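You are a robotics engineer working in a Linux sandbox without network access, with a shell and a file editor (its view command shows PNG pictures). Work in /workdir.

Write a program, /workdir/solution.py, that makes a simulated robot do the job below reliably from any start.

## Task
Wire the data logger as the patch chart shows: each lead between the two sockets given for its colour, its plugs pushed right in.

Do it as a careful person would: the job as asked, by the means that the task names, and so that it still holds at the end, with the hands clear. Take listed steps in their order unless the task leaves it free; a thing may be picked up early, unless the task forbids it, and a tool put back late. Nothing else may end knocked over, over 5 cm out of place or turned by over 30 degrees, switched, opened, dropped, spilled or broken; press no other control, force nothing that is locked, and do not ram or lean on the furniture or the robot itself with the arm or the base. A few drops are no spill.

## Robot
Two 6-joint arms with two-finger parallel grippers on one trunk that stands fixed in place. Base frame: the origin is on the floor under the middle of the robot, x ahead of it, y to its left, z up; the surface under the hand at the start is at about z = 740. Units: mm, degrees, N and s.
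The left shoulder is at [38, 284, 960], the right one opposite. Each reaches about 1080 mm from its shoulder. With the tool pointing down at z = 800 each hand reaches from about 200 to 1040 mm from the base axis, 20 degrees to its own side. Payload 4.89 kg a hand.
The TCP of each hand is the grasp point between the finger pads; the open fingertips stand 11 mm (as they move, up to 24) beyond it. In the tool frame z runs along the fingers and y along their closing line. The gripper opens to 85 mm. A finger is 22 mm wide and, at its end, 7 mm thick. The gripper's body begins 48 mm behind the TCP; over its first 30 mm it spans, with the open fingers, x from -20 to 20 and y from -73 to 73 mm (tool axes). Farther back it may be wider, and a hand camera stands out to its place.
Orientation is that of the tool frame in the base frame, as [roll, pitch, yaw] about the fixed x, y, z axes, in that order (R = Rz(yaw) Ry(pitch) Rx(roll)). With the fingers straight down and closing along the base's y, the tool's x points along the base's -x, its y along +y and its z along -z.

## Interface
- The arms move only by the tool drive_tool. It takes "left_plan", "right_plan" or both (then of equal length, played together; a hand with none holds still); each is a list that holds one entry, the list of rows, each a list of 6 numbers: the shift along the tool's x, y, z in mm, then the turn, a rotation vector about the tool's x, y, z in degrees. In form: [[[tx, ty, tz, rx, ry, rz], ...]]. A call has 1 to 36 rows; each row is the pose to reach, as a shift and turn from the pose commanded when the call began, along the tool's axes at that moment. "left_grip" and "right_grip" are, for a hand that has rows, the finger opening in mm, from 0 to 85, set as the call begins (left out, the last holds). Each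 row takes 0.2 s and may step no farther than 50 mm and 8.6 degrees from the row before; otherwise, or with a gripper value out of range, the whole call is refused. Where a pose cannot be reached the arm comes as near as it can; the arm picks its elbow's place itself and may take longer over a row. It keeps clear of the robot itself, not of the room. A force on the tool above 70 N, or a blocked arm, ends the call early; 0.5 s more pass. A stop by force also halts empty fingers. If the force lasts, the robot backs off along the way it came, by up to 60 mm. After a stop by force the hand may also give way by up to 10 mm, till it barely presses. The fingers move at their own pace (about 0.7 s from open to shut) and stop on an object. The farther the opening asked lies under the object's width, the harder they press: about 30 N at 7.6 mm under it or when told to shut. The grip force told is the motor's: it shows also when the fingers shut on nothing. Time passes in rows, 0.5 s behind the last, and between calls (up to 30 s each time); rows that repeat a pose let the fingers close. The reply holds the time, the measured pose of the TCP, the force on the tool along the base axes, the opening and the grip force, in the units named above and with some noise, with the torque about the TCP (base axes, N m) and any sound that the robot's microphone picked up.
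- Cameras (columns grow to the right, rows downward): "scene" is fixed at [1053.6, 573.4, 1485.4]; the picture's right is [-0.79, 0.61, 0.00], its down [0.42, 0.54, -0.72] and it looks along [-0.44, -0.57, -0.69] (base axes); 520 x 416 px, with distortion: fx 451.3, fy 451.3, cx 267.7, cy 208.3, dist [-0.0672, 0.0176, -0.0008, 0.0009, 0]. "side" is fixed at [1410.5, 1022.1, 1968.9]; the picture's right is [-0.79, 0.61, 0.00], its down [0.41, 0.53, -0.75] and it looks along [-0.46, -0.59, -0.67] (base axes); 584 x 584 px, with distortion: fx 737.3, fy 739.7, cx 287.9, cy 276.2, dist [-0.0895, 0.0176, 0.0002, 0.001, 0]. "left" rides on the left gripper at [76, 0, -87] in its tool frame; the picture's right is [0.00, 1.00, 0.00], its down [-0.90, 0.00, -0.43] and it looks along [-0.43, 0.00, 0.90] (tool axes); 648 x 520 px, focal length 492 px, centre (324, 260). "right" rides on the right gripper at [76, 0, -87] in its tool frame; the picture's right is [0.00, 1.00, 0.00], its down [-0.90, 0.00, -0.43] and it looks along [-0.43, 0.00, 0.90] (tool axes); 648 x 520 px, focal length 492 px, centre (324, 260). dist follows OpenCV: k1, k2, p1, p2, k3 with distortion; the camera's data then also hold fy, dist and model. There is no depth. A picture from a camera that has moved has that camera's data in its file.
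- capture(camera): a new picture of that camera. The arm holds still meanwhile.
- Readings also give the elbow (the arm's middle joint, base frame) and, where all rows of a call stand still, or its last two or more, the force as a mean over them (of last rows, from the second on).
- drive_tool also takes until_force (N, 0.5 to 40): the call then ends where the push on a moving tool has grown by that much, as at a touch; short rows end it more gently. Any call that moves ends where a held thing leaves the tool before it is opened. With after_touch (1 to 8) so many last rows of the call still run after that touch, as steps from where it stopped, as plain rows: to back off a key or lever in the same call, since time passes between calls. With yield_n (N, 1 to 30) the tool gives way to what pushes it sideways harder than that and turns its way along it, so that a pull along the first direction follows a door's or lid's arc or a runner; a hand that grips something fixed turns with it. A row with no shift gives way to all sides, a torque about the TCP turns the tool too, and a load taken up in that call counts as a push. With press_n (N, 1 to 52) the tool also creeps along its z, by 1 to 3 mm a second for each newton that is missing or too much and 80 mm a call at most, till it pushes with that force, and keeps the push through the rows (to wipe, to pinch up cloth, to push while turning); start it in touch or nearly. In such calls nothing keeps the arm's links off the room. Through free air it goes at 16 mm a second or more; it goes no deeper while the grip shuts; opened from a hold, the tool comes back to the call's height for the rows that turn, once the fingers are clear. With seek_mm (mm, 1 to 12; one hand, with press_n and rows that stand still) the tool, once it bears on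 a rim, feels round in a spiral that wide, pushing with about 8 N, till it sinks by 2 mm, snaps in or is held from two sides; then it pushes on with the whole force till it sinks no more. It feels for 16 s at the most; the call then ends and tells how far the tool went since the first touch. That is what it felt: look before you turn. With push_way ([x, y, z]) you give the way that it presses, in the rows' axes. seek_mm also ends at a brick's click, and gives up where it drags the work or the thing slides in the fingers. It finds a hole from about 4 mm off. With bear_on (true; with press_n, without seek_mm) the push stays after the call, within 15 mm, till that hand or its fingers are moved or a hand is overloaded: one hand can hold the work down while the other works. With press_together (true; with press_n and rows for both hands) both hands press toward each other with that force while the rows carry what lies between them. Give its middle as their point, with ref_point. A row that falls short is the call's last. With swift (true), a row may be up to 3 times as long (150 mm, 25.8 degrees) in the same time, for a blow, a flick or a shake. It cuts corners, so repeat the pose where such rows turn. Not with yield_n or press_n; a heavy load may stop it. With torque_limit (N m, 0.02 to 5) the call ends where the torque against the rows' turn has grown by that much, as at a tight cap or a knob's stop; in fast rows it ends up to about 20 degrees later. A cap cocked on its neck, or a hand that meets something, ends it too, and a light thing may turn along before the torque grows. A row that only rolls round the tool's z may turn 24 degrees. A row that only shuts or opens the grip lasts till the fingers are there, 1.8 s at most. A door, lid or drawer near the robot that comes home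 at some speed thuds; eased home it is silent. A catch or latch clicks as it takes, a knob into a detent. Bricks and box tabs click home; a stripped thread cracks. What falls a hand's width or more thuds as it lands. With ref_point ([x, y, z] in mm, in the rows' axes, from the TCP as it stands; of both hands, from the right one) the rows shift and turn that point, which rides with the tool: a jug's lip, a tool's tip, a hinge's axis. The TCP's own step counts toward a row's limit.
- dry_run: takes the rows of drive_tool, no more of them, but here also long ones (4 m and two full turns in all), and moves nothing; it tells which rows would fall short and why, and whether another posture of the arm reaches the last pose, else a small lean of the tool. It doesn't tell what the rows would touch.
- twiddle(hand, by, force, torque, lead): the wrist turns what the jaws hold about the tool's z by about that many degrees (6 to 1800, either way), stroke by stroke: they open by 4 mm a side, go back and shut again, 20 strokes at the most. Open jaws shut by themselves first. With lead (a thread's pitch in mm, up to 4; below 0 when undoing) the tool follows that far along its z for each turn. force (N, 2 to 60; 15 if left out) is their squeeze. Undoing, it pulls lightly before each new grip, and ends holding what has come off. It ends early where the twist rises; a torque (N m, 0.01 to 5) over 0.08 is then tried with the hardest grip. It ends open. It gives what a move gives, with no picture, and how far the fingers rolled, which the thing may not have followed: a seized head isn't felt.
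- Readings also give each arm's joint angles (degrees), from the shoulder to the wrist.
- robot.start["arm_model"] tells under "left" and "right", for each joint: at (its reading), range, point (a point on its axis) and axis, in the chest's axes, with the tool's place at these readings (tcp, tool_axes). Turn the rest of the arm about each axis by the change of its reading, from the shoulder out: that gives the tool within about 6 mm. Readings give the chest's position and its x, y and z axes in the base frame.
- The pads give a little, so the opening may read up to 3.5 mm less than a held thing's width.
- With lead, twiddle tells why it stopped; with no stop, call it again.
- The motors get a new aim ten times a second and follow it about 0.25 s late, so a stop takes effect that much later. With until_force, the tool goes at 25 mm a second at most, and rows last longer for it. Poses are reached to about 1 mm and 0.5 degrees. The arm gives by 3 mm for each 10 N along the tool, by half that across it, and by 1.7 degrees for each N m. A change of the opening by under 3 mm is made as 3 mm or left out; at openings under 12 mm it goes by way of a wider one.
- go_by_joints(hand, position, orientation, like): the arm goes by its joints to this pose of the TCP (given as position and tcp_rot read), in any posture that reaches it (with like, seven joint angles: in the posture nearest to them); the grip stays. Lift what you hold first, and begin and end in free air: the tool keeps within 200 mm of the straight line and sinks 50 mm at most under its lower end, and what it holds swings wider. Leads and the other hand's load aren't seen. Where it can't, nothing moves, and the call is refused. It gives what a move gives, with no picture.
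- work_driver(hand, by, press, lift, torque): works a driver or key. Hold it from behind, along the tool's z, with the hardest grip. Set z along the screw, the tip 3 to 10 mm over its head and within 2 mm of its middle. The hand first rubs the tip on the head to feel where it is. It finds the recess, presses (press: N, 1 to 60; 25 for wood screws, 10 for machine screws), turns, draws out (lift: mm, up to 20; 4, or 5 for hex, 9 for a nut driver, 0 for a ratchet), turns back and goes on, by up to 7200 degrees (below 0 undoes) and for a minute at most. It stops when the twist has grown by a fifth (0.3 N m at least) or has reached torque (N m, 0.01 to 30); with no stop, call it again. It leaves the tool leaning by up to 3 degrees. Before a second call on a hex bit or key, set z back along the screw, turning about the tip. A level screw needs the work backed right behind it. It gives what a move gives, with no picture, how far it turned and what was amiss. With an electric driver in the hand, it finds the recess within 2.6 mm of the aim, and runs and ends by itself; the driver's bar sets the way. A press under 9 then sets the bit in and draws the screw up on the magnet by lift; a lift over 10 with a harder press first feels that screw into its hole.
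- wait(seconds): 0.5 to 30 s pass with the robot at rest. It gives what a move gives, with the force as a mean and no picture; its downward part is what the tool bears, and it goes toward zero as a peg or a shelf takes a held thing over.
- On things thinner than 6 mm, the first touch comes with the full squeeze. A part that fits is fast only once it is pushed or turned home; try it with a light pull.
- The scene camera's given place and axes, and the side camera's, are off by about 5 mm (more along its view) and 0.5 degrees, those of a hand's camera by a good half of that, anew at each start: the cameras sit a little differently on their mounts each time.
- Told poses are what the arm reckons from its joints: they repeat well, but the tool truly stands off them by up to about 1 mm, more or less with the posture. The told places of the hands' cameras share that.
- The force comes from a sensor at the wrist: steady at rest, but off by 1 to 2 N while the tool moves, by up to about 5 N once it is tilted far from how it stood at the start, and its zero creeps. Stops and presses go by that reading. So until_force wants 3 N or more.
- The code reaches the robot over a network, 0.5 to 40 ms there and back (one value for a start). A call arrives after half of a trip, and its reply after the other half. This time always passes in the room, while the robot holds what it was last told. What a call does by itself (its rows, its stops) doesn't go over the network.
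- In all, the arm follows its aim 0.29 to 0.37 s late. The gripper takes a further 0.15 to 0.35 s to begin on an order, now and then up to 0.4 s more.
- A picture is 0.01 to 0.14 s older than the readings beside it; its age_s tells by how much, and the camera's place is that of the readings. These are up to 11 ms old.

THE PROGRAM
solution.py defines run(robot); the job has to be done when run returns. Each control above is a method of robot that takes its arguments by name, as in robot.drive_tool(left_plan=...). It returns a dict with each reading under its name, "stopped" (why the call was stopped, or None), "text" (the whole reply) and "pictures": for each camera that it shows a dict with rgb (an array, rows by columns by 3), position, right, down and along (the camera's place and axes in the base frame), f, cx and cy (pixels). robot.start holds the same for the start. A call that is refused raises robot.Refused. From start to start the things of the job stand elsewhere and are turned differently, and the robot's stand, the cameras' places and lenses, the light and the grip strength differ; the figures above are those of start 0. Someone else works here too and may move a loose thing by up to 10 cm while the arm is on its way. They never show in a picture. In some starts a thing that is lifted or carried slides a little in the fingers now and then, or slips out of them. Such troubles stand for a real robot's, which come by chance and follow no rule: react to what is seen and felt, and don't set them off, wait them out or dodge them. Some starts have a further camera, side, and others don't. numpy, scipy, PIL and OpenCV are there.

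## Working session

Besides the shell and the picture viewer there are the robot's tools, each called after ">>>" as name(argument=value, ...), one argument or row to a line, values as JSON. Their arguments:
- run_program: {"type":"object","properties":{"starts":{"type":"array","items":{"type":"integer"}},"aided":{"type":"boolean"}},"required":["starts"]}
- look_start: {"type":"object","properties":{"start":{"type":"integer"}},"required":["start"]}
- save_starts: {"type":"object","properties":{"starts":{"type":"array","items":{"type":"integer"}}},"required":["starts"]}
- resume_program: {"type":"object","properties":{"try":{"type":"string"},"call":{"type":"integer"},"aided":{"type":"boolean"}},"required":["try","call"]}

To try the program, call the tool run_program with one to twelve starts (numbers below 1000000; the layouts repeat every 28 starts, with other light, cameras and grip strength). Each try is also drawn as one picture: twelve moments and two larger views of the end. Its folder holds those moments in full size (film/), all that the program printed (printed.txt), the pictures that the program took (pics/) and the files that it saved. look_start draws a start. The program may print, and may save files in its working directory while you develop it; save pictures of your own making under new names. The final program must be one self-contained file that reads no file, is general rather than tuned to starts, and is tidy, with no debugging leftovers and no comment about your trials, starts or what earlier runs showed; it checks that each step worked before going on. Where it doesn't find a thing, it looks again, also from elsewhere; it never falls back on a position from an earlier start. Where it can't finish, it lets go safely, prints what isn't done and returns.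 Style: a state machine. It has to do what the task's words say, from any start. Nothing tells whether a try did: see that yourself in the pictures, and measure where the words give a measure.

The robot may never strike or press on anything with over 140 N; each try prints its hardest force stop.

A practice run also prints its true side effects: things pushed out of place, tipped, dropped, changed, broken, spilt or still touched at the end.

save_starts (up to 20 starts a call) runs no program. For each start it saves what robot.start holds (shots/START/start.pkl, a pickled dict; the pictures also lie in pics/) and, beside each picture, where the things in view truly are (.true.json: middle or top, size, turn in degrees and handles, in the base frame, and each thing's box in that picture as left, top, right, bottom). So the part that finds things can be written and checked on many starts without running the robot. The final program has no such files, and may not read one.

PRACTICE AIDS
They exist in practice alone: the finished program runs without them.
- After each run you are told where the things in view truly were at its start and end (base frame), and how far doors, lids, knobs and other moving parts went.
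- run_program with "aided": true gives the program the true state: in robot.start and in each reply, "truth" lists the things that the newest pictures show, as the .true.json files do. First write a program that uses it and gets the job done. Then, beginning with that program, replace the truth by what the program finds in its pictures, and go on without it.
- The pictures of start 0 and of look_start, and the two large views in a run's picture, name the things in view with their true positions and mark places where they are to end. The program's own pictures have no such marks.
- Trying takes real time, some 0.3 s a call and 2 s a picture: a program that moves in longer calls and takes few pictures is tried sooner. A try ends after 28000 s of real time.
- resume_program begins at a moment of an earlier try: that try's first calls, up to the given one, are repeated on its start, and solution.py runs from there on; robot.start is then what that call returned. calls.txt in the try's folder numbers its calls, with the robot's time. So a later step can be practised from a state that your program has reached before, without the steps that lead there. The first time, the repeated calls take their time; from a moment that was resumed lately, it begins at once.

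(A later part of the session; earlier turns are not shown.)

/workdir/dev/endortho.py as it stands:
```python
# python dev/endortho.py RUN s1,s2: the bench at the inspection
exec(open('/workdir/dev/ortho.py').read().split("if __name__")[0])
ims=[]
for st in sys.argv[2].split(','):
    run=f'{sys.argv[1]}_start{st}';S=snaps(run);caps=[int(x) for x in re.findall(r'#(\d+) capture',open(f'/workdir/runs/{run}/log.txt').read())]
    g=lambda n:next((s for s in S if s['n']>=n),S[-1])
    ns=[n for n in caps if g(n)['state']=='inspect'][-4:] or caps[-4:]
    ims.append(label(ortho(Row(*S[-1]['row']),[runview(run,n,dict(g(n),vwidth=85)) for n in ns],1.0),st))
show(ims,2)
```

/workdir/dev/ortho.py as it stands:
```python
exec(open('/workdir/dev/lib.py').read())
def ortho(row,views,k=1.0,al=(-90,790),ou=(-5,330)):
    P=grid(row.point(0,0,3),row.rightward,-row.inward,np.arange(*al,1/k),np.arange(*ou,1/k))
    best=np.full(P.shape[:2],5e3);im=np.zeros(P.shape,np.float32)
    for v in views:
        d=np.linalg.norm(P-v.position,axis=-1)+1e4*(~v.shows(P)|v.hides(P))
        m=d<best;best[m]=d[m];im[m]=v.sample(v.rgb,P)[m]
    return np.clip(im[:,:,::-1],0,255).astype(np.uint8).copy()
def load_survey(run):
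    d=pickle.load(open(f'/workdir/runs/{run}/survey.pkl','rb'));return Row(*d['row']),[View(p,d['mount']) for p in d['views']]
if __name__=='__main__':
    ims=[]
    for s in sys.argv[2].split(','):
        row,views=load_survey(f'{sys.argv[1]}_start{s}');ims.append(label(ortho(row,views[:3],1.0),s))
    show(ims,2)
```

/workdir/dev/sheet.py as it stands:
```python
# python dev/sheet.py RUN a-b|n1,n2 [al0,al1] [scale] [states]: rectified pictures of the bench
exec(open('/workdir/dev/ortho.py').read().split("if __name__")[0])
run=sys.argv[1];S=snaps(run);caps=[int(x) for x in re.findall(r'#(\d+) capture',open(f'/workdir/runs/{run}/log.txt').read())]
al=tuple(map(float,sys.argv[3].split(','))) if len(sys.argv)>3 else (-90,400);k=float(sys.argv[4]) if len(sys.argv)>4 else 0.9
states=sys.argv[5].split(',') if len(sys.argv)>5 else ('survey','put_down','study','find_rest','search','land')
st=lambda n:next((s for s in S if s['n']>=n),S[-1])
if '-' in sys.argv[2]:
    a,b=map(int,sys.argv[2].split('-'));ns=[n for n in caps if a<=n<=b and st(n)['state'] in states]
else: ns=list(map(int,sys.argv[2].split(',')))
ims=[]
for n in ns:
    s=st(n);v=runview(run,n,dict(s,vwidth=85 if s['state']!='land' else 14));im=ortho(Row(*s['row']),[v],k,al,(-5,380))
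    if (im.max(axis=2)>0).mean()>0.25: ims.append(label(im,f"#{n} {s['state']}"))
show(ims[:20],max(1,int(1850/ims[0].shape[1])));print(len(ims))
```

>>> run_program(
  starts=[0,1,4,6,7,11,14,15,16,18,19,20],
  aided=true,
)

```text
start 0: the program ran to its end; ended at 1710 s after 709 calls; force stops 0; side effects: none; picture: runs/017_start0/film.png
truly, at the start (base frame, mm): green lead middle [940.0, 157.0, 743.0]; green plug middle [974.0, 39.0, 747.0], turned -178.0 degrees; green plug middle [922.0, 39.0, 747.0], turned -176.0 degrees; yellow lead middle [877.0, 190.0, 742.0]; yellow plug middle [879.0, 77.0, 747.0], turned 165.0 degrees; yellow plug middle [828.0, 72.0, 747.0], turned 170.0 degrees; blue lead middle [771.0, 100.0, 743.0]; blue plug middle [767.0, -21.0, 747.0], turned 165.0 degrees; blue plug middle [716.0, -8.0, 747.0], turned 165.0 degrees; red lead middle [667.0, 112.0, 743.0]; red plug middle [665.0, -9.0, 747.0], turned 166.0 degrees; red plug middle [614.0, 3.0, 747.0], turned 166.0 degrees; purple lead middle [548.0, 83.0, 743.0]; purple plug middle [572.0, -36.0, 747.0], turned 179.0 degrees; purple plug middle [520.0, -35.0, 747.0], turned 179.0 degrees; orange lead middle [496.0, 181.0, 743.0]
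truly, at the end (base frame, mm): green lead middle [773.0, 14.0, 761.0]; green plug middle [894.0, -83.0, 772.0], turned -180.0 degrees; green plug middle [650.0, -83.0, 772.0], turned 180.0 degrees; yellow lead middle [856.0, 28.0, 758.0]; yellow plug middle [936.0, -83.0, 772.0], turned -180.0 degrees; yellow plug middle [776.0, -83.0, 772.0], turned 180.0 degrees; blue lead middle [686.0, 113.0, 747.0]; blue plug middle [697.0, 228.0, 641.0], turned -29.0 degrees; blue plug middle [692.0, -83.0, 772.0], turned 180.0 degrees; red lead middle [856.0, 5.0, 771.0]; red plug middle [734.0, -83.0, 772.0], turned 180.0 degrees; red plug middle [978.0, -83.0, 772.0], turned 179.0 degrees; purple lead middle [486.0, 33.0, 755.0]; purple plug middle [524.0, -83.0, 772.0], turned 180.0 degrees; purple plug middle [447.0, -83.0, 772.0], turned 180.0 degrees; orange lead middle [496.0, 19.0, 761.0]
Not done: socket 4 from the left lacks its blue plug.
seated 13 picks 22 sim 1710.3 real 2208

start 1: the program ran to its end; ended at 1274 s after 516 calls; force stops 0; side effects: none; picture: runs/017_start1/film.png
truly, at the start (base frame, mm): green lead middle [900.0, 208.0, 741.0]; green plug middle [966.0, 106.0, 747.0], turned -160.0 degrees; green plug middle [917.0, 88.0, 747.0], turned -160.0 degrees; yellow lead middle [869.0, 118.0, 743.0]; yellow plug middle [912.0, 2.0, 747.0], turned 178.0 degrees; yellow plug middle [860.0, 4.0, 747.0], turned 178.0 degrees; blue lead middle [696.0, 115.0, 744.0]; blue plug middle [779.0, 27.0, 747.0], turned -154.0 degrees; blue plug middle [734.0, 0.0, 747.0], turned -149.0 degrees; red lead middle [670.0, 120.0, 746.0]; red plug middle [683.0, -1.0, 747.0], turned 173.0 degrees; red plug middle [631.0, 6.0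, 747.0], turned 174.0 degrees; purple lead middle [589.0, 140.0, 743.0]; purple plug middle [573.0, 20.0, 747.0], turned 160.0 degrees; purple plug middle [524.0, 38.0, 747.0], turned 160.0 degrees; orange lead middle [428.0, 159.0, 743.0]
truly, at the end (base frame, mm): green lead middle [773.0, 14.0, 761.0]; green plug middle [894.0, -83.0, 772.0], turned -180.0 degrees; green plug middle [650.0, -83.0, 772.0], turned 180.0 degrees; yellow lead middle [847.0, 27.0, 754.0]; yellow plug middle [936.0, -82.0, 772.0], turned -180.0 degrees; yellow plug middle [776.0, -83.0, 772.0], turned 180.0 degrees; blue lead middle [772.0, 28.0, 754.0]; blue plug middle [852.0, -83.0, 772.0], turned -180.0 degrees; blue plug middle [692.0, -83.0, 772.0], turned 180.0 degrees; red lead middle [859.0, -10.0, 767.0]; red plug middle [978.0, -83.0, 772.0], turned 180.0 degrees; red plug middle [734.0, -83.0, 772.0], turned 0.0 degrees; purple lead middle [487.0, 33.0, 755.0]; purple plug middle [524.0, -83.0, 772.0], turned -180.0 degrees; purple plug middle [447.0, -83.0, 772.0], turned 180.0 degrees; orange lead middle [504.0, 23.0, 759.0]
seated 14 picks 18 sim 1273.6 real 1653

start 4: the program ran to its end; ended at 1348 s after 596 calls; force stops 0; side effects: none; picture: runs/017_start4/film.png
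truly, at the start (base frame, mm): green lead middle [1011.0, 26.0, 743.0]; green plug middle [1023.0, -94.0, 747.0], turned 173.0 degrees; green plug middle [971.0, -88.0, 747.0], turned 173.0 degrees; yellow lead middle [906.0, -2.0, 743.0]; yellow plug middle [926.0, -121.0, 747.0], turned 177.0 degrees; yellow plug middle [874.0, -119.0, 747.0], turned 177.0 degrees; blue lead middle [720.0, -3.0, 746.0]; blue plug middle [813.0, -55.0, 747.0], turned -145.0 degrees; blue plug middle [773.0, -130.0, 747.0], turned -155.0 degrees; red lead middle [711.0, -16.0, 744.0]; red plug middle [717.0, -144.0, 747.0], turned 178.0 degrees; red plug middle [671.0, -122.0, 747.0], turned 175.0 degrees; purple lead middle [592.0, 46.0, 743.0]; purple plug middle [630.0, -69.0, 747.0], turned -174.0 degrees; purple plug middle [578.0, -74.0, 747.0], turned -174.0 degrees; orange lead middle [518.0, 1.0, 743.0]
truly, at the end (base frame, mm): green lead middle [819.0, -92.0, 769.0]; green plug middle [700.0, -183.0, 772.0], turned -77.0 degrees; green plug middle [944.0, -182.0, 772.0], turned -180.0 degrees; yellow lead middle [907.0, -72.0, 756.0]; yellow plug middle [986.0, -183.0, 772.0], turned -179.0 degrees; yellow plug middle [826.0, -183.0, 772.0], turned 180.0 degrees; blue lead middle [823.0, -72.0, 755.0]; blue plug middle [902.0, -183.0, 772.0], turned -180.0 degrees; blue plug middle [742.0, -183.0, 772.0], turned 180.0 degrees; red lead middle [916.0, -130.0, 771.0]; red plug middle [784.0, -183.0, 772.0], turned -1.0 degrees; red plug middle [1028.0, -183.0, 772.0], turned 0.0 degrees; purple lead middle [544.0, -67.0, 759.0]; purple plug middle [574.0, -183.0, 772.0], turned 180.0 degrees; purple plug middle [497.0, -183.0, 772.0], turned 180.0 degrees; orange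 lead middle [556.0, -78.0, 756.0]
seated 14 picks 22 sim 1347.9 real 1688

start 6: the program ran to its end; ended at 1206 s after 519 calls; force stops 0; side effects: none; picture: runs/017_start6/film.png
truly, at the start (base frame, mm): green lead middle [1040.0, 184.0, 743.0]; green plug middle [1015.0, 66.0, 747.0], turned 156.0 degrees; green plug middle [967.0, 87.0, 747.0], turned 156.0 degrees; yellow lead middle [904.0, 176.0, 743.0]; yellow plug middle [890.0, 56.0, 747.0], turned 161.0 degrees; yellow plug middle [841.0, 73.0, 747.0], turned 161.0 degrees; blue lead middle [738.0, 136.0, 743.0]; blue plug middle [768.0, 19.0, 747.0], turned -178.0 degrees; blue plug middle [716.0, 17.0, 747.0], turned -178.0 degrees; red lead middle [616.0, 148.0, 743.0]; red plug middle [668.0, 37.0, 747.0], turned -167.0 degrees; red plug middle [618.0, 28.0, 747.0], turned -170.0 degrees; purple lead middle [573.0, 150.0, 746.0]; purple plug middle [573.0, 26.0, 747.0], turned 172.0 degrees; purple plug middle [523.0, 43.0, 747.0], turned 166.0 degrees; orange lead middle [504.0, 134.0, 744.0]
truly, at the end (base frame, mm): green lead middle [783.0, 59.0, 773.0]; green plug middle [650.0, -33.0, 772.0], turned 180.0 degrees; green plug middle [894.0, -33.0, 772.0], turned 180.0 degrees; yellow lead middle [856.0, 77.0, 753.0]; yellow plug middle [936.0, -33.0, 772.0], turned -180.0 degrees; yellow plug middle [776.0, -33.0, 772.0], turned 180.0 degrees; blue lead middle [772.0, 78.0, 755.0]; blue plug middle [852.0, -33.0, 772.0], turned -180.0 degrees; blue plug middle [692.0, -33.0, 772.0], turned 180.0 degrees; red lead middle [852.0, 48.0, 769.0]; red plug middle [734.0, -33.0, 772.0], turned 180.0 degrees; red plug middle [978.0, -33.0, 772.0], turned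 -180.0 degrees; purple lead middle [475.0, 73.0, 756.0]; purple plug middle [447.0, -33.0, 772.0], turned 180.0 degrees; purple plug middle [524.0, -33.0, 772.0], turned -180.0 degrees; orange lead middle [506.0, 72.0, 757.0]
seated 14 picks 18 sim 1206.4 real 1586

start 7: the program ran to its end; ended at 1444 s after 680 calls; force stops 0; side effects: none; picture: runs/017_start7/film.png
truly, at the start (base frame, mm): green lead middle [976.0, 18.0, 743.0]; green plug middle [1025.0, -92.0, 747.0], turned -166.0 degrees; green plug middle [974.0, -104.0, 747.0], turned -167.0 degrees; yellow lead middle [921.0, 18.0, 745.0]; yellow plug middle [924.0, -105.0, 747.0], turned 171.0 degrees; yellow plug middle [876.0, -92.0, 747.0], turned 171.0 degrees; blue lead middle [862.0, 44.0, 744.0]; blue plug middle [810.0, -65.0, 747.0], turned 141.0 degrees; blue plug middle [768.0, -33.0, 747.0], turned 141.0 degrees; red lead middle [701.0, -15.0, 743.0]; red plug middle [739.0, -130.0, 747.0], turned -174.0 degrees; red plug middle [687.0, -135.0, 747.0], turned -174.0 degrees; purple lead middle [565.0, -3.0, 743.0]; purple plug middle [607.0, -116.0, 747.0], turned -172.0 degrees; purple plug middle [556.0, -123.0, 747.0], turned -172.0 degrees; orange lead middle [482.0, -9.0, 743.0]
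truly, at the end (base frame, mm): green lead middle [831.0, -88.0, 764.0]; green plug middle [700.0, -183.0, 772.0], turned 180.0 degrees; green plug middle [944.0, -183.0, 772.0], turned -180.0 degrees; yellow lead middle [783.0, 9.0, 750.0]; yellow plug middle [736.0, 139.0, 651.0], turned -39.0 degrees; yellow plug middle [826.0, -183.0, 772.0], turned 180.0 degrees; blue lead middle [817.0, -84.0, 759.0]; blue plug middle [902.0, -183.0, 772.0], turned 0.0 degrees; blue plug middle [742.0, -183.0, 772.0], turned 0.0 degrees; red lead middle [903.0, -105.0, 767.0]; red plug middle [784.0, -183.0, 772.0], turned 180.0 degrees; red plug middle [1028.0, -182.0, 772.0], turned -179.0 degrees; purple lead middle [536.0, -66.0, 755.0]; purple plug middle [574.0, -183.0, 772.0], turned -180.0 degrees; purple plug middle [497.0, -183.0, 772.0], turned -180.0 degrees; orange lead middle [555.0, -77.0, 760.0]
Not done: socket 2 from the left lacks its yellow plug.
seated 13 picks 22 sim 1443.8 real 1863

start 11: the program ran to its end; ended at 1660 s after 757 calls; force stops 1, the hardest at 70 N; side effects: none; picture: runs/017_start11/film.png
truly, at the start (base frame, mm): green lead middle [909.0, 118.0, 743.0]; green plug middle [991.0, 29.0, 747.0], turned -150.0 degrees; green plug middle [946.0, 2.0, 747.0], turned -150.0 degrees; yellow lead middle [824.0, 152.0, 744.0]; yellow plug middle [883.0, 33.0, 747.0], turned -163.0 degrees; yellow plug middle [830.0, 46.0, 747.0], turned -156.0 degrees; blue lead middle [761.0, 141.0, 744.0]; blue plug middle [790.0, 25.0, 747.0], turned -176.0 degrees; blue plug middle [739.0, 22.0, 747.0], turned -178.0 degrees; red lead middle [617.0, 113.0, 744.0]; red plug middle [684.0, 11.0, 747.0], turned -158.0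 degrees; red plug middle [634.0, -7.0, 747.0], turned -161.0 degrees; purple lead middle [551.0, 99.0, 744.0]; purple plug middle [578.0, -14.0, 747.0], turned -177.0 degrees; purple plug middle [526.0, -24.0, 747.0], turned -180.0 degrees; orange lead middle [413.0, 110.0, 743.0]
truly, at the end (base frame, mm): green lead middle [779.0, 8.0, 774.0]; green plug middle [650.0, -83.0, 772.0], turned -180.0 degrees; green plug middle [894.0, -83.0, 772.0], turned -180.0 degrees; yellow lead middle [857.0, 29.0, 753.0]; yellow plug middle [936.0, -83.0, 772.0], turned -180.0 degrees; yellow plug middle [776.0, -80.0, 772.0], turned 180.0 degrees; blue lead middle [797.0, -62.0, 761.0]; blue plug middle [852.0, -83.0, 772.0], turned 0.0 degrees; blue plug middle [692.0, -83.0, 772.0], turned 180.0 degrees; red lead middle [851.0, -4.0, 765.0]; red plug middle [734.0, -83.0, 772.0], turned 180.0 degrees; red plug middle [978.0, -82.0, 772.0], turned 180.0 degrees; purple lead middle [493.0, 28.0, 767.0]; purple plug middle [524.0, -83.0, 772.0], turned 6.0 degrees; purple plug middle [447.0, -83.0, 772.0], turned 0.0 degrees; orange lead middle [504.0, 22.0, 756.0]
Not done: the yellow plug in socket 5 from the left isn't right in.
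seated 14 picks 27 sim 1660.0 real 2068

start 14: the program ran to its end; ended at 1195 s after 534 calls; force stops 0; side effects: none; picture: runs/017_start14/film.png
truly, at the start (base frame, mm): green lead middle [982.0, 139.0, 743.0]; green plug middle [996.0, 19.0, 747.0], turned 174.0 degrees; green plug middle [944.0, 24.0, 747.0], turned 174.0 degrees; yellow lead middle [857.0, 171.0, 743.0]; yellow plug middle [867.0, 50.0, 747.0], turned 173.0 degrees; yellow plug middle [816.0, 57.0, 747.0], turned 173.0 degrees; blue lead middle [788.0, 204.0, 743.0]; blue plug middle [769.0, 85.0, 747.0], turned 158.0 degrees; blue plug middle [721.0, 104.0, 747.0], turned 158.0 degrees; red lead middle [730.0, 138.0, 744.0]; red plug middle [715.0, 18.0, 747.0], turned 161.0 degrees; red plug middle [666.0, 35.0, 747.0], turned 161.0 degrees; purple lead middle [599.0, 185.0, 743.0]; purple plug middle [580.0, 65.0, 747.0], turned 158.0 degrees; purple plug middle [531.0, 85.0, 747.0], turned 158.0 degrees; orange lead middle [423.0, 167.0, 743.0]
truly, at the end (base frame, mm): green lead middle [779.0, 57.0, 777.0]; green plug middle [650.0, -33.0, 772.0], turned 180.0 degrees; green plug middle [894.0, -33.0, 772.0], turned -180.0 degrees; yellow lead middle [856.0, 78.0, 754.0]; yellow plug middle [936.0, -33.0, 772.0], turned -180.0 degrees; yellow plug middle [776.0, -33.0, 772.0], turned 180.0 degrees; blue lead middle [772.0, 78.0, 755.0]; blue plug middle [852.0, -33.0, 772.0], turned -180.0 degrees; blue plug middle [692.0, -33.0, 772.0], turned 180.0 degrees; red lead middle [853.0, 49.0, 765.0]; red plug middle [734.0, -33.0, 772.0], turned 180.0 degrees; red plug middle [978.0, -33.0, 772.0], turned -180.0 degrees; purple lead middle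 [489.0, 83.0, 755.0]; purple plug middle [524.0, -33.0, 772.0], turned -180.0 degrees; purple plug middle [447.0, -33.0, 772.0], turned 180.0 degrees; orange lead middle [506.0, 73.0, 760.0]
seated 14 picks 20 sim 1194.8 real 1545

start 15: the program ran to its end; ended at 1083 s after 488 calls; force stops 0; side effects: none; picture: runs/017_start15/film.png
truly, at the start (base frame, mm): green lead middle [913.0, 145.0, 743.0]; green plug middle [998.0, 59.0, 747.0], turned -148.0 degrees; green plug middle [954.0, 31.0, 747.0], turned -147.0 degrees; yellow lead middle [908.0, 155.0, 746.0]; yellow plug middle [890.0, 39.0, 747.0], turned 157.0 degrees; yellow plug middle [839.0, 52.0, 747.0], turned 156.0 degrees; blue lead middle [747.0, 112.0, 743.0]; blue plug middle [776.0, -5.0, 747.0], turned -179.0 degrees; blue plug middle [724.0, -6.0, 747.0], turned -179.0 degrees; red lead middle [633.0, 139.0, 743.0]; red plug middle [666.0, 19.0, 747.0], turned -173.0 degrees; red plug middle [617.0, 22.0, 747.0], turned -178.0 degrees; purple lead middle [552.0, 129.0, 743.0]; purple plug middle [572.0, 7.0, 747.0], turned 179.0 degrees; purple plug middle [522.0, 16.0, 747.0], turned 177.0 degrees; orange lead middle [437.0, 161.0, 743.0]
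truly, at the end (base frame, mm): green lead middle [782.0, 10.0, 772.0]; green plug middle [650.0, -83.0, 772.0], turned 179.0 degrees; green plug middle [894.0, -83.0, 772.0], turned 180.0 degrees; yellow lead middle [856.0, 27.0, 753.0]; yellow plug middle [936.0, -83.0, 772.0], turned -180.0 degrees; yellow plug middle [776.0, -83.0, 772.0], turned 180.0 degrees; blue lead middle [770.0, 28.0, 754.0]; blue plug middle [852.0, -83.0, 772.0], turned -180.0 degrees; blue plug middle [692.0, -83.0, 772.0], turned 180.0 degrees; red lead middle [853.0, -5.0, 769.0]; red plug middle [734.0, -83.0, 772.0], turned 180.0 degrees; red plug middle [978.0, -83.0, 772.0], turned -180.0 degrees; purple lead middle [489.0, 33.0, 756.0]; purple plug middle [524.0, -83.0, 772.0], turned -180.0 degrees; purple plug middle [447.0, -83.0, 772.0], turned 180.0 degrees; orange lead middle [505.0, 23.0, 764.0]
seated 14 picks 17 sim 1082.9 real 1428

start 16: the program ran to its end; ended at 1414 s after 662 calls; force stops 0; side effects: none; picture: runs/017_start16/film.png
truly, at the start (base frame, mm): green lead middle [997.0, 139.0, 743.0]; green plug middle [1032.0, 23.0, 747.0], turned -176.0 degrees; green plug middle [980.0, 19.0, 747.0], turned -176.0 degrees; yellow lead middle [865.0, 148.0, 743.0]; yellow plug middle [878.0, 28.0, 747.0], turned 174.0 degrees; yellow plug middle [826.0, 33.0, 747.0], turned 174.0 degrees; blue lead middle [733.0, 140.0, 743.0]; blue plug middle [766.0, 24.0, 747.0], turned -177.0 degrees; blue plug middle [714.0, 21.0, 747.0], turned -177.0 degrees; red lead middle [649.0, 155.0, 743.0]; red plug middle [670.0, 36.0, 747.0], turned 177.0 degrees; red plug middle [618.0, 38.0, 747.0], turned 177.0 degrees; purple lead middle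 [490.0, 150.0, 744.0]; purple plug middle [558.0, 50.0, 747.0], turned -157.0 degrees; purple plug middle [510.0, 30.0, 747.0], turned -158.0 degrees; orange lead middle [439.0, 163.0, 744.0]
truly, at the end (base frame, mm): green lead middle [781.0, 63.0, 772.0]; green plug middle [894.0, -33.0, 772.0], turned 180.0 degrees; green plug middle [650.0, -33.0, 772.0], turned 180.0 degrees; yellow lead middle [856.0, 78.0, 753.0]; yellow plug middle [936.0, -33.0, 772.0], turned -180.0 degrees; yellow plug middle [776.0, -32.0, 772.0], turned 180.0 degrees; blue lead middle [772.0, 78.0, 754.0]; blue plug middle [852.0, -33.0, 772.0], turned -180.0 degrees; blue plug middle [692.0, -33.0, 772.0], turned 180.0 degrees; red lead middle [853.0, 48.0, 768.0]; red plug middle [734.0, -33.0, 772.0], turned 180.0 degrees; red plug middle [978.0, -33.0, 772.0], turned -180.0 degrees; purple lead middle [483.0, 73.0, 755.0]; purple plug middle [447.0, -33.0, 772.0], turned 180.0 degrees; purple plug middle [524.0, -33.0, 772.0], turned -180.0 degrees; orange lead middle [524.0, 46.0, 768.0]
seated 14 picks 25 sim 1413.8 real 1820

start 18: the program ran to its end; ended at 962 s after 450 calls; force stops 0; side effects: none; picture: runs/017_start18/film.png
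truly, at the start (base frame, mm): green lead middle [1022.0, 129.0, 743.0]; green plug middle [1002.0, 10.0, 747.0], turned 158.0 degrees; green plug middle [953.0, 30.0, 747.0], turned 158.0 degrees; yellow lead middle [875.0, 181.0, 742.0]; yellow plug middle [873.0, 60.0, 747.0], turned 167.0 degrees; yellow plug middle [823.0, 71.0, 747.0], turned 167.0 degrees; blue lead middle [731.0, 138.0, 743.0]; blue plug middle [762.0, 21.0, 747.0], turned -178.0 degrees; blue plug middle [710.0, 19.0, 747.0], turned -178.0 degrees; red lead middle [645.0, 114.0, 743.0]; red plug middle [673.0, -4.0, 747.0], turned -179.0 degrees; red plug middle [621.0, -5.0, 747.0], turned -179.0 degrees; purple lead middle [551.0, 96.0, 743.0]; purple plug middle [577.0, -22.0, 747.0], turned -180.0 degrees; purple plug middle [525.0, -22.0, 747.0], turned 180.0 degrees; orange lead middle [452.0, 97.0, 743.0]
truly, at the end (base frame, mm): green lead middle [783.0, 12.0, 772.0]; green plug middle [894.0, -83.0, 772.0], turned 180.0 degrees; green plug middle [650.0, -83.0, 772.0], turned -180.0 degrees; yellow lead middle [855.0, 27.0, 753.0]; yellow plug middle [936.0, -83.0, 772.0], turned -180.0 degrees; yellow plug middle [776.0, -83.0, 772.0], turned 180.0 degrees; blue lead middle [772.0, 28.0, 755.0]; blue plug middle [852.0, -83.0, 772.0], turned -180.0 degrees; blue plug middle [692.0, -83.0, 772.0], turned 180.0 degrees; red lead middle [854.0, -2.0, 768.0]; red plug middle [734.0, -83.0, 772.0], turned 180.0 degrees; red plug middle [978.0, -83.0, 772.0], turned 180.0 degrees; purple lead middle [488.0, 33.0, 755.0]; purple plug middle [524.0, -83.0, 772.0], turned -180.0 degrees; purple plug middle [447.0, -83.0, 772.0], turned 180.0 degrees; orange lead middle [507.0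, 23.0, 759.0]
seated 14 picks 16 sim 962.4 real 1287

start 19: the program ran to its end; ended at 1169 s after 534 calls; force stops 0; side effects: none; picture: runs/017_start19/film.png
truly, at the start (base frame, mm): green lead middle [1022.0, 243.0, 743.0]; green plug middle [1017.0, 122.0, 747.0], turned 165.0 degrees; green plug middle [967.0, 136.0, 747.0], turned 165.0 degrees; yellow lead middle [836.0, 217.0, 744.0]; yellow plug middle [906.0, 112.0, 747.0], turned -158.0 degrees; yellow plug middle [854.0, 103.0, 747.0], turned -156.0 degrees; blue lead middle [767.0, 226.0, 744.0]; blue plug middle [782.0, 112.0, 747.0], turned 174.0 degrees; blue plug middle [731.0, 105.0, 747.0], turned 173.0 degrees; red lead middle [668.0, 199.0, 743.0]; red plug middle [690.0, 80.0, 747.0], turned 178.0 degrees; red plug middle [638.0, 82.0, 747.0], turned 178.0 degrees; purple lead middle [526.0, 194.0, 743.0]; purple plug middle [570.0, 82.0, 747.0], turned -171.0 degrees; purple plug middle [518.0, 73.0, 747.0], turned -171.0 degrees; orange lead middle [447.0, 201.0, 743.0]
truly, at the end (base frame, mm): green lead middle [774.0, 107.0, 773.0]; green plug middle [650.0, 17.0, 772.0], turned 180.0 degrees; green plug middle [894.0, 17.0, 772.0], turned -180.0 degrees; yellow lead middle [856.0, 112.0, 760.0]; yellow plug middle [936.0, 17.0, 772.0], turned 0.0 degrees; yellow plug middle [776.0, 17.0, 772.0], turned 0.0 degrees; blue lead middle [752.0, 117.0, 768.0]; blue plug middle [852.0, 17.0, 772.0], turned 180.0 degrees; blue plug middle [692.0, 17.0, 772.0], turned 180.0 degrees; red lead middle [854.0, 90.0, 772.0]; red plug middle [978.0, 17.0, 772.0], turned -180.0 degrees; red plug middle [734.0, 17.0, 772.0], turned 180.0 degrees; purple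 lead middle [488.0, 133.0, 755.0]; purple plug middle [524.0, 17.0, 772.0], turned -180.0 degrees; purple plug middle [447.0, 17.0, 772.0], turned 180.0 degrees; orange lead middle [507.0, 123.0, 759.0]
seated 14 picks 19 sim 1169.2 real 1587

start 20: the program ran to its end; ended at 1727 s after 802 calls; force stops 0; side effects: none; picture: runs/017_start20/film.png
truly, at the start (base frame, mm): green lead middle [935.0, 105.0, 741.0]; green plug middle [966.0, -12.0, 747.0], turned -178.0 degrees; green plug middle [914.0, -14.0, 747.0], turned -177.0 degrees; yellow lead middle [927.0, -14.0, 743.0]; yellow plug middle [952.0, -132.0, 747.0], turned 180.0 degrees; yellow plug middle [900.0, -132.0, 747.0], turned 180.0 degrees; blue lead middle [779.0, 40.0, 743.0]; blue plug middle [819.0, -72.0, 747.0], turned -170.0 degrees; blue plug middle [768.0, -82.0, 747.0], turned -175.0 degrees; red lead middle [702.0, -2.0, 743.0]; red plug middle [731.0, -120.0, 747.0], turned -172.0 degrees; red plug middle [678.0, -122.0, 747.0], turned 179.0 degrees; purple lead middle [598.0, 24.0, 743.0]; purple plug middle [619.0, -95.0, 747.0], turned 178.0 degrees; purple plug middle [567.0, -93.0, 747.0], turned 178.0 degrees; orange lead middle [462.0, -6.0, 743.0]
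truly, at the end (base frame, mm): green lead middle [830.0, -85.0, 772.0]; green plug middle [944.0, -181.0, 772.0], turned 179.0 degrees; green plug middle [700.0, -183.0, 772.0], turned 180.0 degrees; yellow lead middle [931.0, -153.0, 763.0]; yellow plug middle [986.0, -183.0, 772.0], turned 0.0 degrees; yellow plug middle [826.0, -183.0, 772.0], turned 180.0 degrees; blue lead middle [822.0, -73.0, 753.0]; blue plug middle [902.0, -183.0, 772.0], turned -180.0 degrees; blue plug middle [742.0, -183.0, 772.0], turned 180.0 degrees; red lead middle [904.0, -105.0, 765.0]; red plug middle [784.0, -183.0, 772.0], turned 180.0 degrees; red plug middle [1028.0, -183.0, 772.0], turned -179.0 degrees; purple lead middle [541.0, -67.0, 754.0]; purple plug middle [574.0, -183.0, 772.0], turned -180.0 degrees; purple plug middle [497.0, -183.0, 772.0], turned 180.0 degrees; orange lead middle [545.0, -101.0, 770.0]
seated 14 picks 30 sim 1726.8 real 2127
```

```bash
cd /workdir; for s in 0 7 11 20; do echo == $s; cut -c1-170 runs/017_start$s/trace.txt | uniq | sed 's/appr grip/ag/; s/lift shif put_/lsp/; s/carr aim ente push chec/IN/; s/stud //'; done
```

```text
== 0
find read surv ybgrpoG 
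#19 ~ blue(213,62,-15): rest l(-21,30,0,0,1.3)>(205,166,0) ag 14.1 lsp 
#38 ~ green(56,122,4): rest l(-21,30,0,0,1.3)>(50,182,0) ag 14.1 lsp 
#57 1 yellow(87,200,-8): l(-21,30,0,0,1.3) ag 14.1 lift draw land yellow(128,110,0) IN -0.4 surv ybrgpoG 
#98 ~ green(26,136,66): rest 
#102 4 yellow(139,110,-30): l(-21,30,0,0,1.3) ag 14.1 lift IN -0.2 surv bgrpoG 
#131 6 blue(252,116,4): sear 
#135 6 blue(252,116,5): l(-21,30,0,0,1.3) ag 14.1 lift draw land blue(200,190,0) IN -0.5 surv bgrpoG 
#176 3 blue(217,167,-112): sear sear sear sear sear 
#228 ~ blue(186,154,75): 
#230 ~ red(314,73,-13): rest l(16,8,0,0,1.3)>(300,150,0) ag 6.5 lsp 
#249 ~ red(297,141,16): rest 
#253 2 green(72,154,77): rest l(-90,20,20,0,0.2)>(179,203,35) ag 3.2 lsp 
#271 ~ red(272,147,34): rest l(23,8,0,0,1.3)>(321,135,15) ag 6.5 lsp 
#290 2 green(90,157,72): l(-21,30,-15,0,5.0) ag 14.1 lift draw take put_ surv grpoGb 
#313 2 green(95,154,54): rest l(-60,8,0,0,0.2)>(46,155,35) ag 2.9 lsp 
#331 2 green(46,155,34): l(-21,30,0,0,1.3) ag 14.1 lift draw land green(216,130,0) IN -0.5 surv grpoGb 
#373 7 green(214,138,-50): l(-21,30,0,0,1.3) ag 14.1 lift IN -0.3 surv rpoGb 
#398 5 red(311,135,15): rest l(-120,8,0,0,0.2)>(295,166,0) ag 2.9 lsp 
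#416 5 red(318,167,-10): rest l(23,30,0,0,1.3)>(330,134,0) ag 6.5 lsp 
#435 5 red(331,134,-6): l(-21,30,0,0,1.3) ag 14.1 lift draw land red(328,130,0) IN -0.5 surv rpoGb 
#474 0 red(378,140,-39): l(-21,30,0,0,1.3) ag 14.1 lift IN -0.7 surv poGb 
#502 ~ orange(501,145,-16): rest 
#506 11 purple(458,48,-1): l(-21,30,0,0,1.3) ag 14.1 lift IN -0.4 
#530 10 purple(405,47,-0): l(-21,30,0,0,1.3) ag 14.1 lift IN -0.4 surv oGb 
#557 12 orange(550,162,-14): l(-21,30,0,0,1.3) ag 14.1 lift draw land orange(368,130,0) IN -0.2 surv oGb 
#595 8 orange(388,118,15): l(-21,30,0,0,1.3) ag 14.1 lift IN -0.5 surv Gb 
#620 9 grey(607,153,-14): l(-21,30,0,0,1.3) ag 14.1 lift IN -0.6 
#643 13 grey(661,165,-14): l(-21,30,0,0,1.3) ag 14.1 lift IN -0.3 surv b sear sear sear insp fini
== 7
find read surv ybprgoG 
#19 ~ green(53,78,13): rest l(-21,50,15,0,1.3)>(58,187,35) ag 14.1 lsp 
#38 ~ green(68,170,7): rest l(-21,30,15,0,1.3)>(46,235,35) ag 14.1 lsp 
#57 4 yellow(153,90,-9): l(-21,40,0,0,1.3) ag 14.1 lift draw land yellow(368,170,0) IN -0.2 surv ybrgpoG 
#97 ~ blue(282,169,-72): rest l(-21,22,0,0,1.3)>(262,215,-15) ag 14.1 lsp 
#116 ~ red(340,47,6): rest l(-21,30,0,0,1.3)>(344,134,0) ag 14.1 lsp sear sear sear 
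#165 ~ blue(224,203,14): rest 
#169 ~ red(297,80,8): rest l(-21,30,0,0,1.3)>(300,167,15) ag 14.1 lsp sear sear sear 
#224 6 blue(264,213,-20): rest l(-21,30,0,14,1.3)>(246,87,15) ag 14.1 lsp 
#243 6 blue(244,85,17): l(-21,30,0,0,1.3) ag 14.1 lift draw land blue(192,150,0) IN 0.1 surv brgpoGy 
#283 3 blue(156,208,105): rest l(-21,30,-45,0,1.3)>(177,119,15) ag 14.1 lsp 
#302 3 blue(153,123,61): l(-21,30,-15,0,1.3) ag 14.1 lift IN 0.1 surv rgpoGy 
#329 5 red(295,167,12): l(-21,30,0,0,1.3) ag 14.1 lift IN 0.0 
#352 0 red(336,154,10): r(-21,22,0,0,1.3) ag 14.1 lift IN -0.7 surv gpoGy 
#394 2 green(62,216,10): l(-21,30,15,0,1.3) ag 14.1 lift IN 0.0 
#417 7 green(17,178,-0): rest l(-25,50,-15,0,1.3)>(115,187,35) ag 14.4 lsp 
#436 7 green(-6,207,78): l(-21,40,-30,0,1.3) ag 14.1 lift IN -0.0 surv poGy 
#462 ~ orange(523,53,-0): rest l(-21,30,0,0,1.3)>(547,167,-15) ag 14.1 lsp 
#481 11 purple(471,60,8): l(-21,30,0,0,1.3) ag 14.1 lift IN -0.1 
#503 10 purple(420,67,8): l(-21,30,0,0,1.3) ag 14.1 lift IN -0.2 surv oGy 
#530 12 orange(563,134,5): l(-21,30,0,0,5.0) ag 14.1 lift draw land orange(368,130,0) IN -0.1 surv oGy 
#566 8 orange(366,147,58): l(-21,30,-15,0,1.3) ag 14.1 lift IN -0.1 surv Gy 
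#589 9 grey(642,93,-21): l(-21,30,0,0,1.3) ag 14.1 lift IN 0.1 
#612 13 grey(691,115,-24): l(-21,30,0,0,1.3) ag 14.1 lift IN -0.5 surv y sear sear sear insp fini
== 11
find read surv byrgpoG 
#19 ~ red(292,95,22): rest l(-21,30,0,0,1.3)>(304,134,0) ag 14.1 lsp 
#38 ~ yellow(146,129,24): rest 
#42 6 blue(239,104,2): l(-21,30,0,0,1.3) ag 14.1 lift draw land blue(400,190,0) IN -0.1 surv bygrpoG 
#80 ~ purple(401,69,2): rest 
#84 ~ red(341,77,21): rest l(-21,30,0,0,1.3)>(353,199,15) ag 14.1 lsp 
#103 ~ red(341,176,30): rest l(-21,30,0,14,1.3)>(364,167,-15) ag 14.8 lsp 
#122 ~ red(351,149,6): rest l(-21,30,0,0,1.3)>(362,167,-15) ag 14.1 lsp 
#141 ~ red(356,150,-1): rest l(-12,22,0,0,1.3)>(365,171,-35) ag 14.1 lsp sear 
#162 ~ red(349,144,-7): rest l(-12,22,0,0,1.3)>(363,171,-35) ag 14.1 lsp 
#181 ~ red(347,144,-7): 
#183 ~ yellow(197,96,16): rest 
#187 3 blue(412,242,-99): l(-25,30,0,0,1.3) ag 14.1 lift IN -0.3 surv ygrpoG 
#216 ~ green(30,85,30): rest l(-21,30,0,0,1.3)>(61,183,15) ag 14.1 lsp 
#235 ~ green(67,175,1): rest l(-21,30,0,0,1.3)>(52,183,15) ag 14.1 lsp 
#254 1 yellow(92,116,37): l(-21,30,0,0,1.3) ag 14.1 lift draw land yellow(112,110,0) IN 0.1 surv yrgpoG 
#293 ~ green(64,160,-5): rest 
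#297 4 yellow(120,112,-22): l(-21,30,15,0,1.3) ag 14.1 lift IN 2.4 rese push chec 3.2 rese push chec 3.4 rese push chec 2.5 rese push che
#379 ~ green(77,154,-12): rest l(-21,15,0,0,1.3)>(64,183,15) ag 14.1 lsp 
#398 5 red(289,124,19): l(-21,30,0,0,1.3) ag 14.1 lift draw land red(320,130,0) IN -0.2 surv rgpoG sear 
#442 0 red(343,122,-28): l(-21,30,0,0,5.0) ag 14.4 lift IN -0.2 surv gpoG 
#469 2 green(70,175,1): l(-21,22,0,0,1.3) ag 14.1 lift IN -0.2 
#491 7 green(-2,141,3): l(-21,30,0,0,1.3) ag 14.1 lift IN -0.2 surv poG 
#518 ~ orange(508,86,15): rest l(-12,30,15,0,1.3)>(548,182,0) ag 14.1 lsp 
#537 ~ orange(500,153,36): rest l(-21,30,0,0,1.3)>(550,167,15) ag 14.1 lsp 
#556 ~ orange(507,132,37): rest l(-12,30,0,0,1.3)>(549,182,0) ag 14.1 lsp 
#575 11 purple(419,90,-48): rest l(16,8,0,0,1.3)>(412,123,-35) ag 6.5 lsp 
#594 11 purple(414,123,-40): l(-21,30,-30,0,1.3) ag 14.1 lift IN -0.2 
#615 10 purple(377,98,-10): l(-21,30,0,0,1.3) ag 14.1 lift IN -0.3 surv oG 
#640 12 orange(558,77,25): l(-21,30,0,0,1.3) ag 14.1 lift draw land orange(352,130,0) IN 0.1 surv oG 
#676 8 orange(360,143,51): l(-21,30,0,0,1.3) ag 14.1 lift IN -0.1 surv G 
#701 13 grey(647,91,7): l(-21,30,0,0,1.3) ag 14.1 lift IN -0.2 
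#723 9 grey(699,86,6): l(-21,30,0,0,1.3) ag 14.1 lift IN -0.2 insp fini
== 20
find read surv ybrgpoG 
#19 ~ blue(208,111,9): sear sear 
#25 ~ blue(208,111,9): rest l(-21,30,0,0,1.3)>(213,150,0) ag 14.0 lsp sear 
#46 ~ green(113,168,4): rest 
#50 4 yellow(126,50,8): l(-21,30,15,0,1.3) ag 14.0 lift draw land yellow(352,190,0) IN 0.1 surv ybrgpoG 
#88 ~ red(350,62,-1): rest l(-21,30,0,0,1.3)>(365,86,0) ag 14.0 lsp 
#107 ~ red(296,63,9): sear 
#111 ~ red(296,63,9): rest l(-21,30,0,0,1.3)>(308,119,-15) ag 14.0 lsp 
#130 ~ green(73,159,21): rest 
#134 ~ blue(258,101,6): rest l(-21,30,0,0,1.3)>(254,183,-15) ag 14.0 lsp 
#153 ~ blue(214,165,-1): rest 
#157 1 yellow(313,288,-89): r(-21,15,-15,0,5.0) ag 14.0 lift IN -0.7 surv brgpoG 
#196 6 blue(253,182,-8): l(-21,30,0,0,1.3) ag 14.0 lift IN -0.2 
#220 3 blue(214,166,-4): l(-21,30,0,0,1.3) ag 14.0 lift IN -0.2 surv rgpoG 
#247 5 red(303,110,-4): l(-21,30,0,0,1.3) ag 14.0 lift IN -0.4 
#268 0 red(368,83,-4): r(-21,15,0,0,1.3) ag 14.0 lift IN 3.2 rese push chec -1.0 surv gpoG 
#315 2 green(61,171,4): rest l(-80,30,0,0,0.2)>(136,199,15) ag 2.8 lsp 
#333 2 green(117,206,26): l(-25,40,-30,0,5.0) ag 14.0 lift draw land green(320,110,0) IN 2.9 rese push chec 3.7 rese push chec 1.8 rese p
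#411 7 green(314,126,-54): l(-21,30,0,0,1.3) ag 14.0 lift IN -0.0 surv poG 
#436 ~ orange(528,62,6): rest l(16,8,0,0,1.3)>(555,151,15) ag 6.5 lsp 
#455 ~ orange(509,104,24): rest l(-21,30,0,0,1.3)>(569,167,15) ag 14.0 lsp 
#474 11 purple(460,90,2): l(-21,30,0,0,1.3) ag 14.0 lift IN -0.1 
#497 10 purple(409,88,-2): l(-21,30,0,0,1.3) ag 14.0 lift IN -0.1 surv oG 
#520 8 orange(569,151,-2): l(-21,30,-15,0,5.0) ag 14.0 lift IN -0.1 
#541 8 orange(569,150,-2): sear 
#545 8 orange(547,57,-8): rest l(-21,22,15,14,1.3)>(565,134,0) ag 15.2 lsp 
#564 8 orange(513,58,11): l(-21,30,-30,0,1.3) ag 14.0 let_ 
#574 8 orange(512,59,15): l(-21,15,-15,0,5.0) ag 14.5 let_ 
#584 8 orange(525,53,-7): l(-25,15,0,0,5.0) ag 14.0 let_ 
#594 8 orange(526,47,-15): rest l(-160,8,-20,0,0.2)>(555,134,0) ag 2.8 lsp 
#612 8 orange(536,138,12): rest l(-70,20,0,0,0.2)>(430,118,0) ag 3.2 lsp 
#630 8 orange(471,137,-29): rest l(-80,30,0,0,0.2)>(417,102,0) ag 2.5 lsp 
#648 8 orange(523,118,-75): 
#650 8 orange(436,109,-21): 
#652 8 orange(523,117,-74): l(-21,22,0,0,5.0) ag 14.0 lift IN -0.2 surv G 
#676 13 grey(626,146,15): l(-21,30,0,0,1.3) ag 14.0 lift IN -0.2 
#697 9 grey(676,139,9): l(-21,30,0,0,1.3) ag 14.0 lift IN -0.2 insp rese push chec 1.7 insp surv o sear 
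#754 12 orange(457,212,-126): 
#756 12 orange(329,93,31): l(-21,22,0,0,1.3) ag 14.0 let_ 
#766 12 orange(329,93,31): l(-21,30,0,0,1.3) ag 14.0 lift IN -0.1 insp fini
```

```bash
cd /workdir; python dev/endortho.py 017 0,1,4,6,7,11,14,15,16,18,19,20; python - <<'E'
import cv2,numpy as np
im=cv2.imread('/workdir/view/a.png');h=im.shape[0]//6
cv2.imwrite('/workdir/view/a.png',np.vstack([im[i*h:i*h+145] for i in range(6)]))
E
```

```text
(no output)
```

View /workdir/view/a.png

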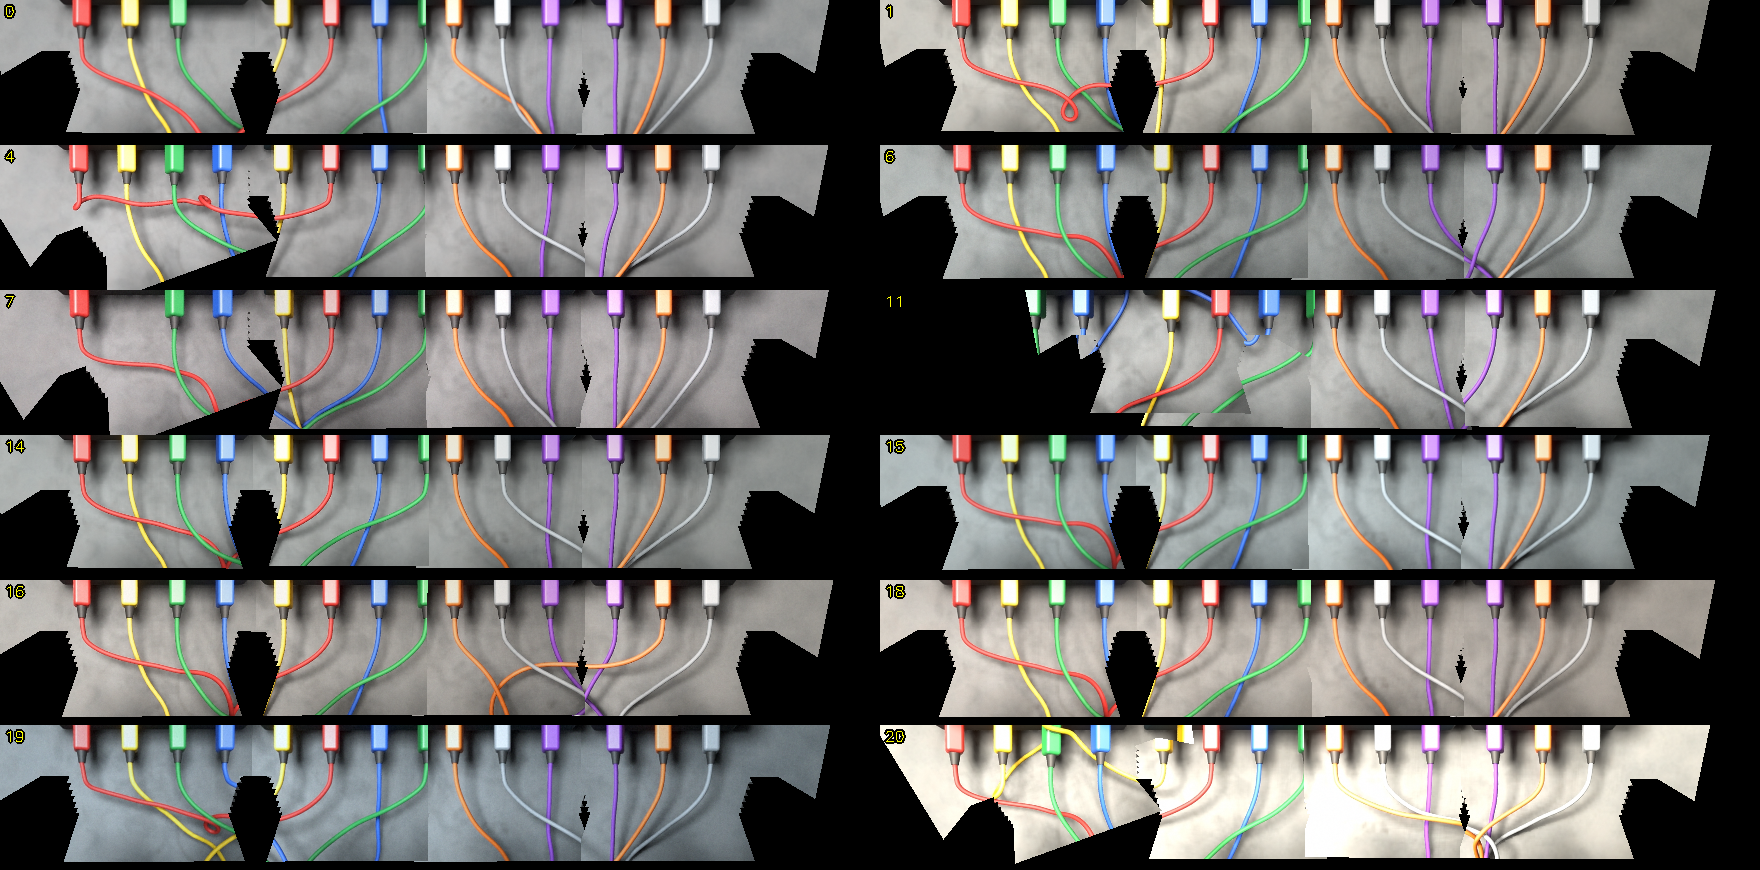

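```bash
cd /workdir; python dev/sheet.py 017_start0 10-335 -90,400 0.9 survey,put_down,study,land
```

```text
35
```

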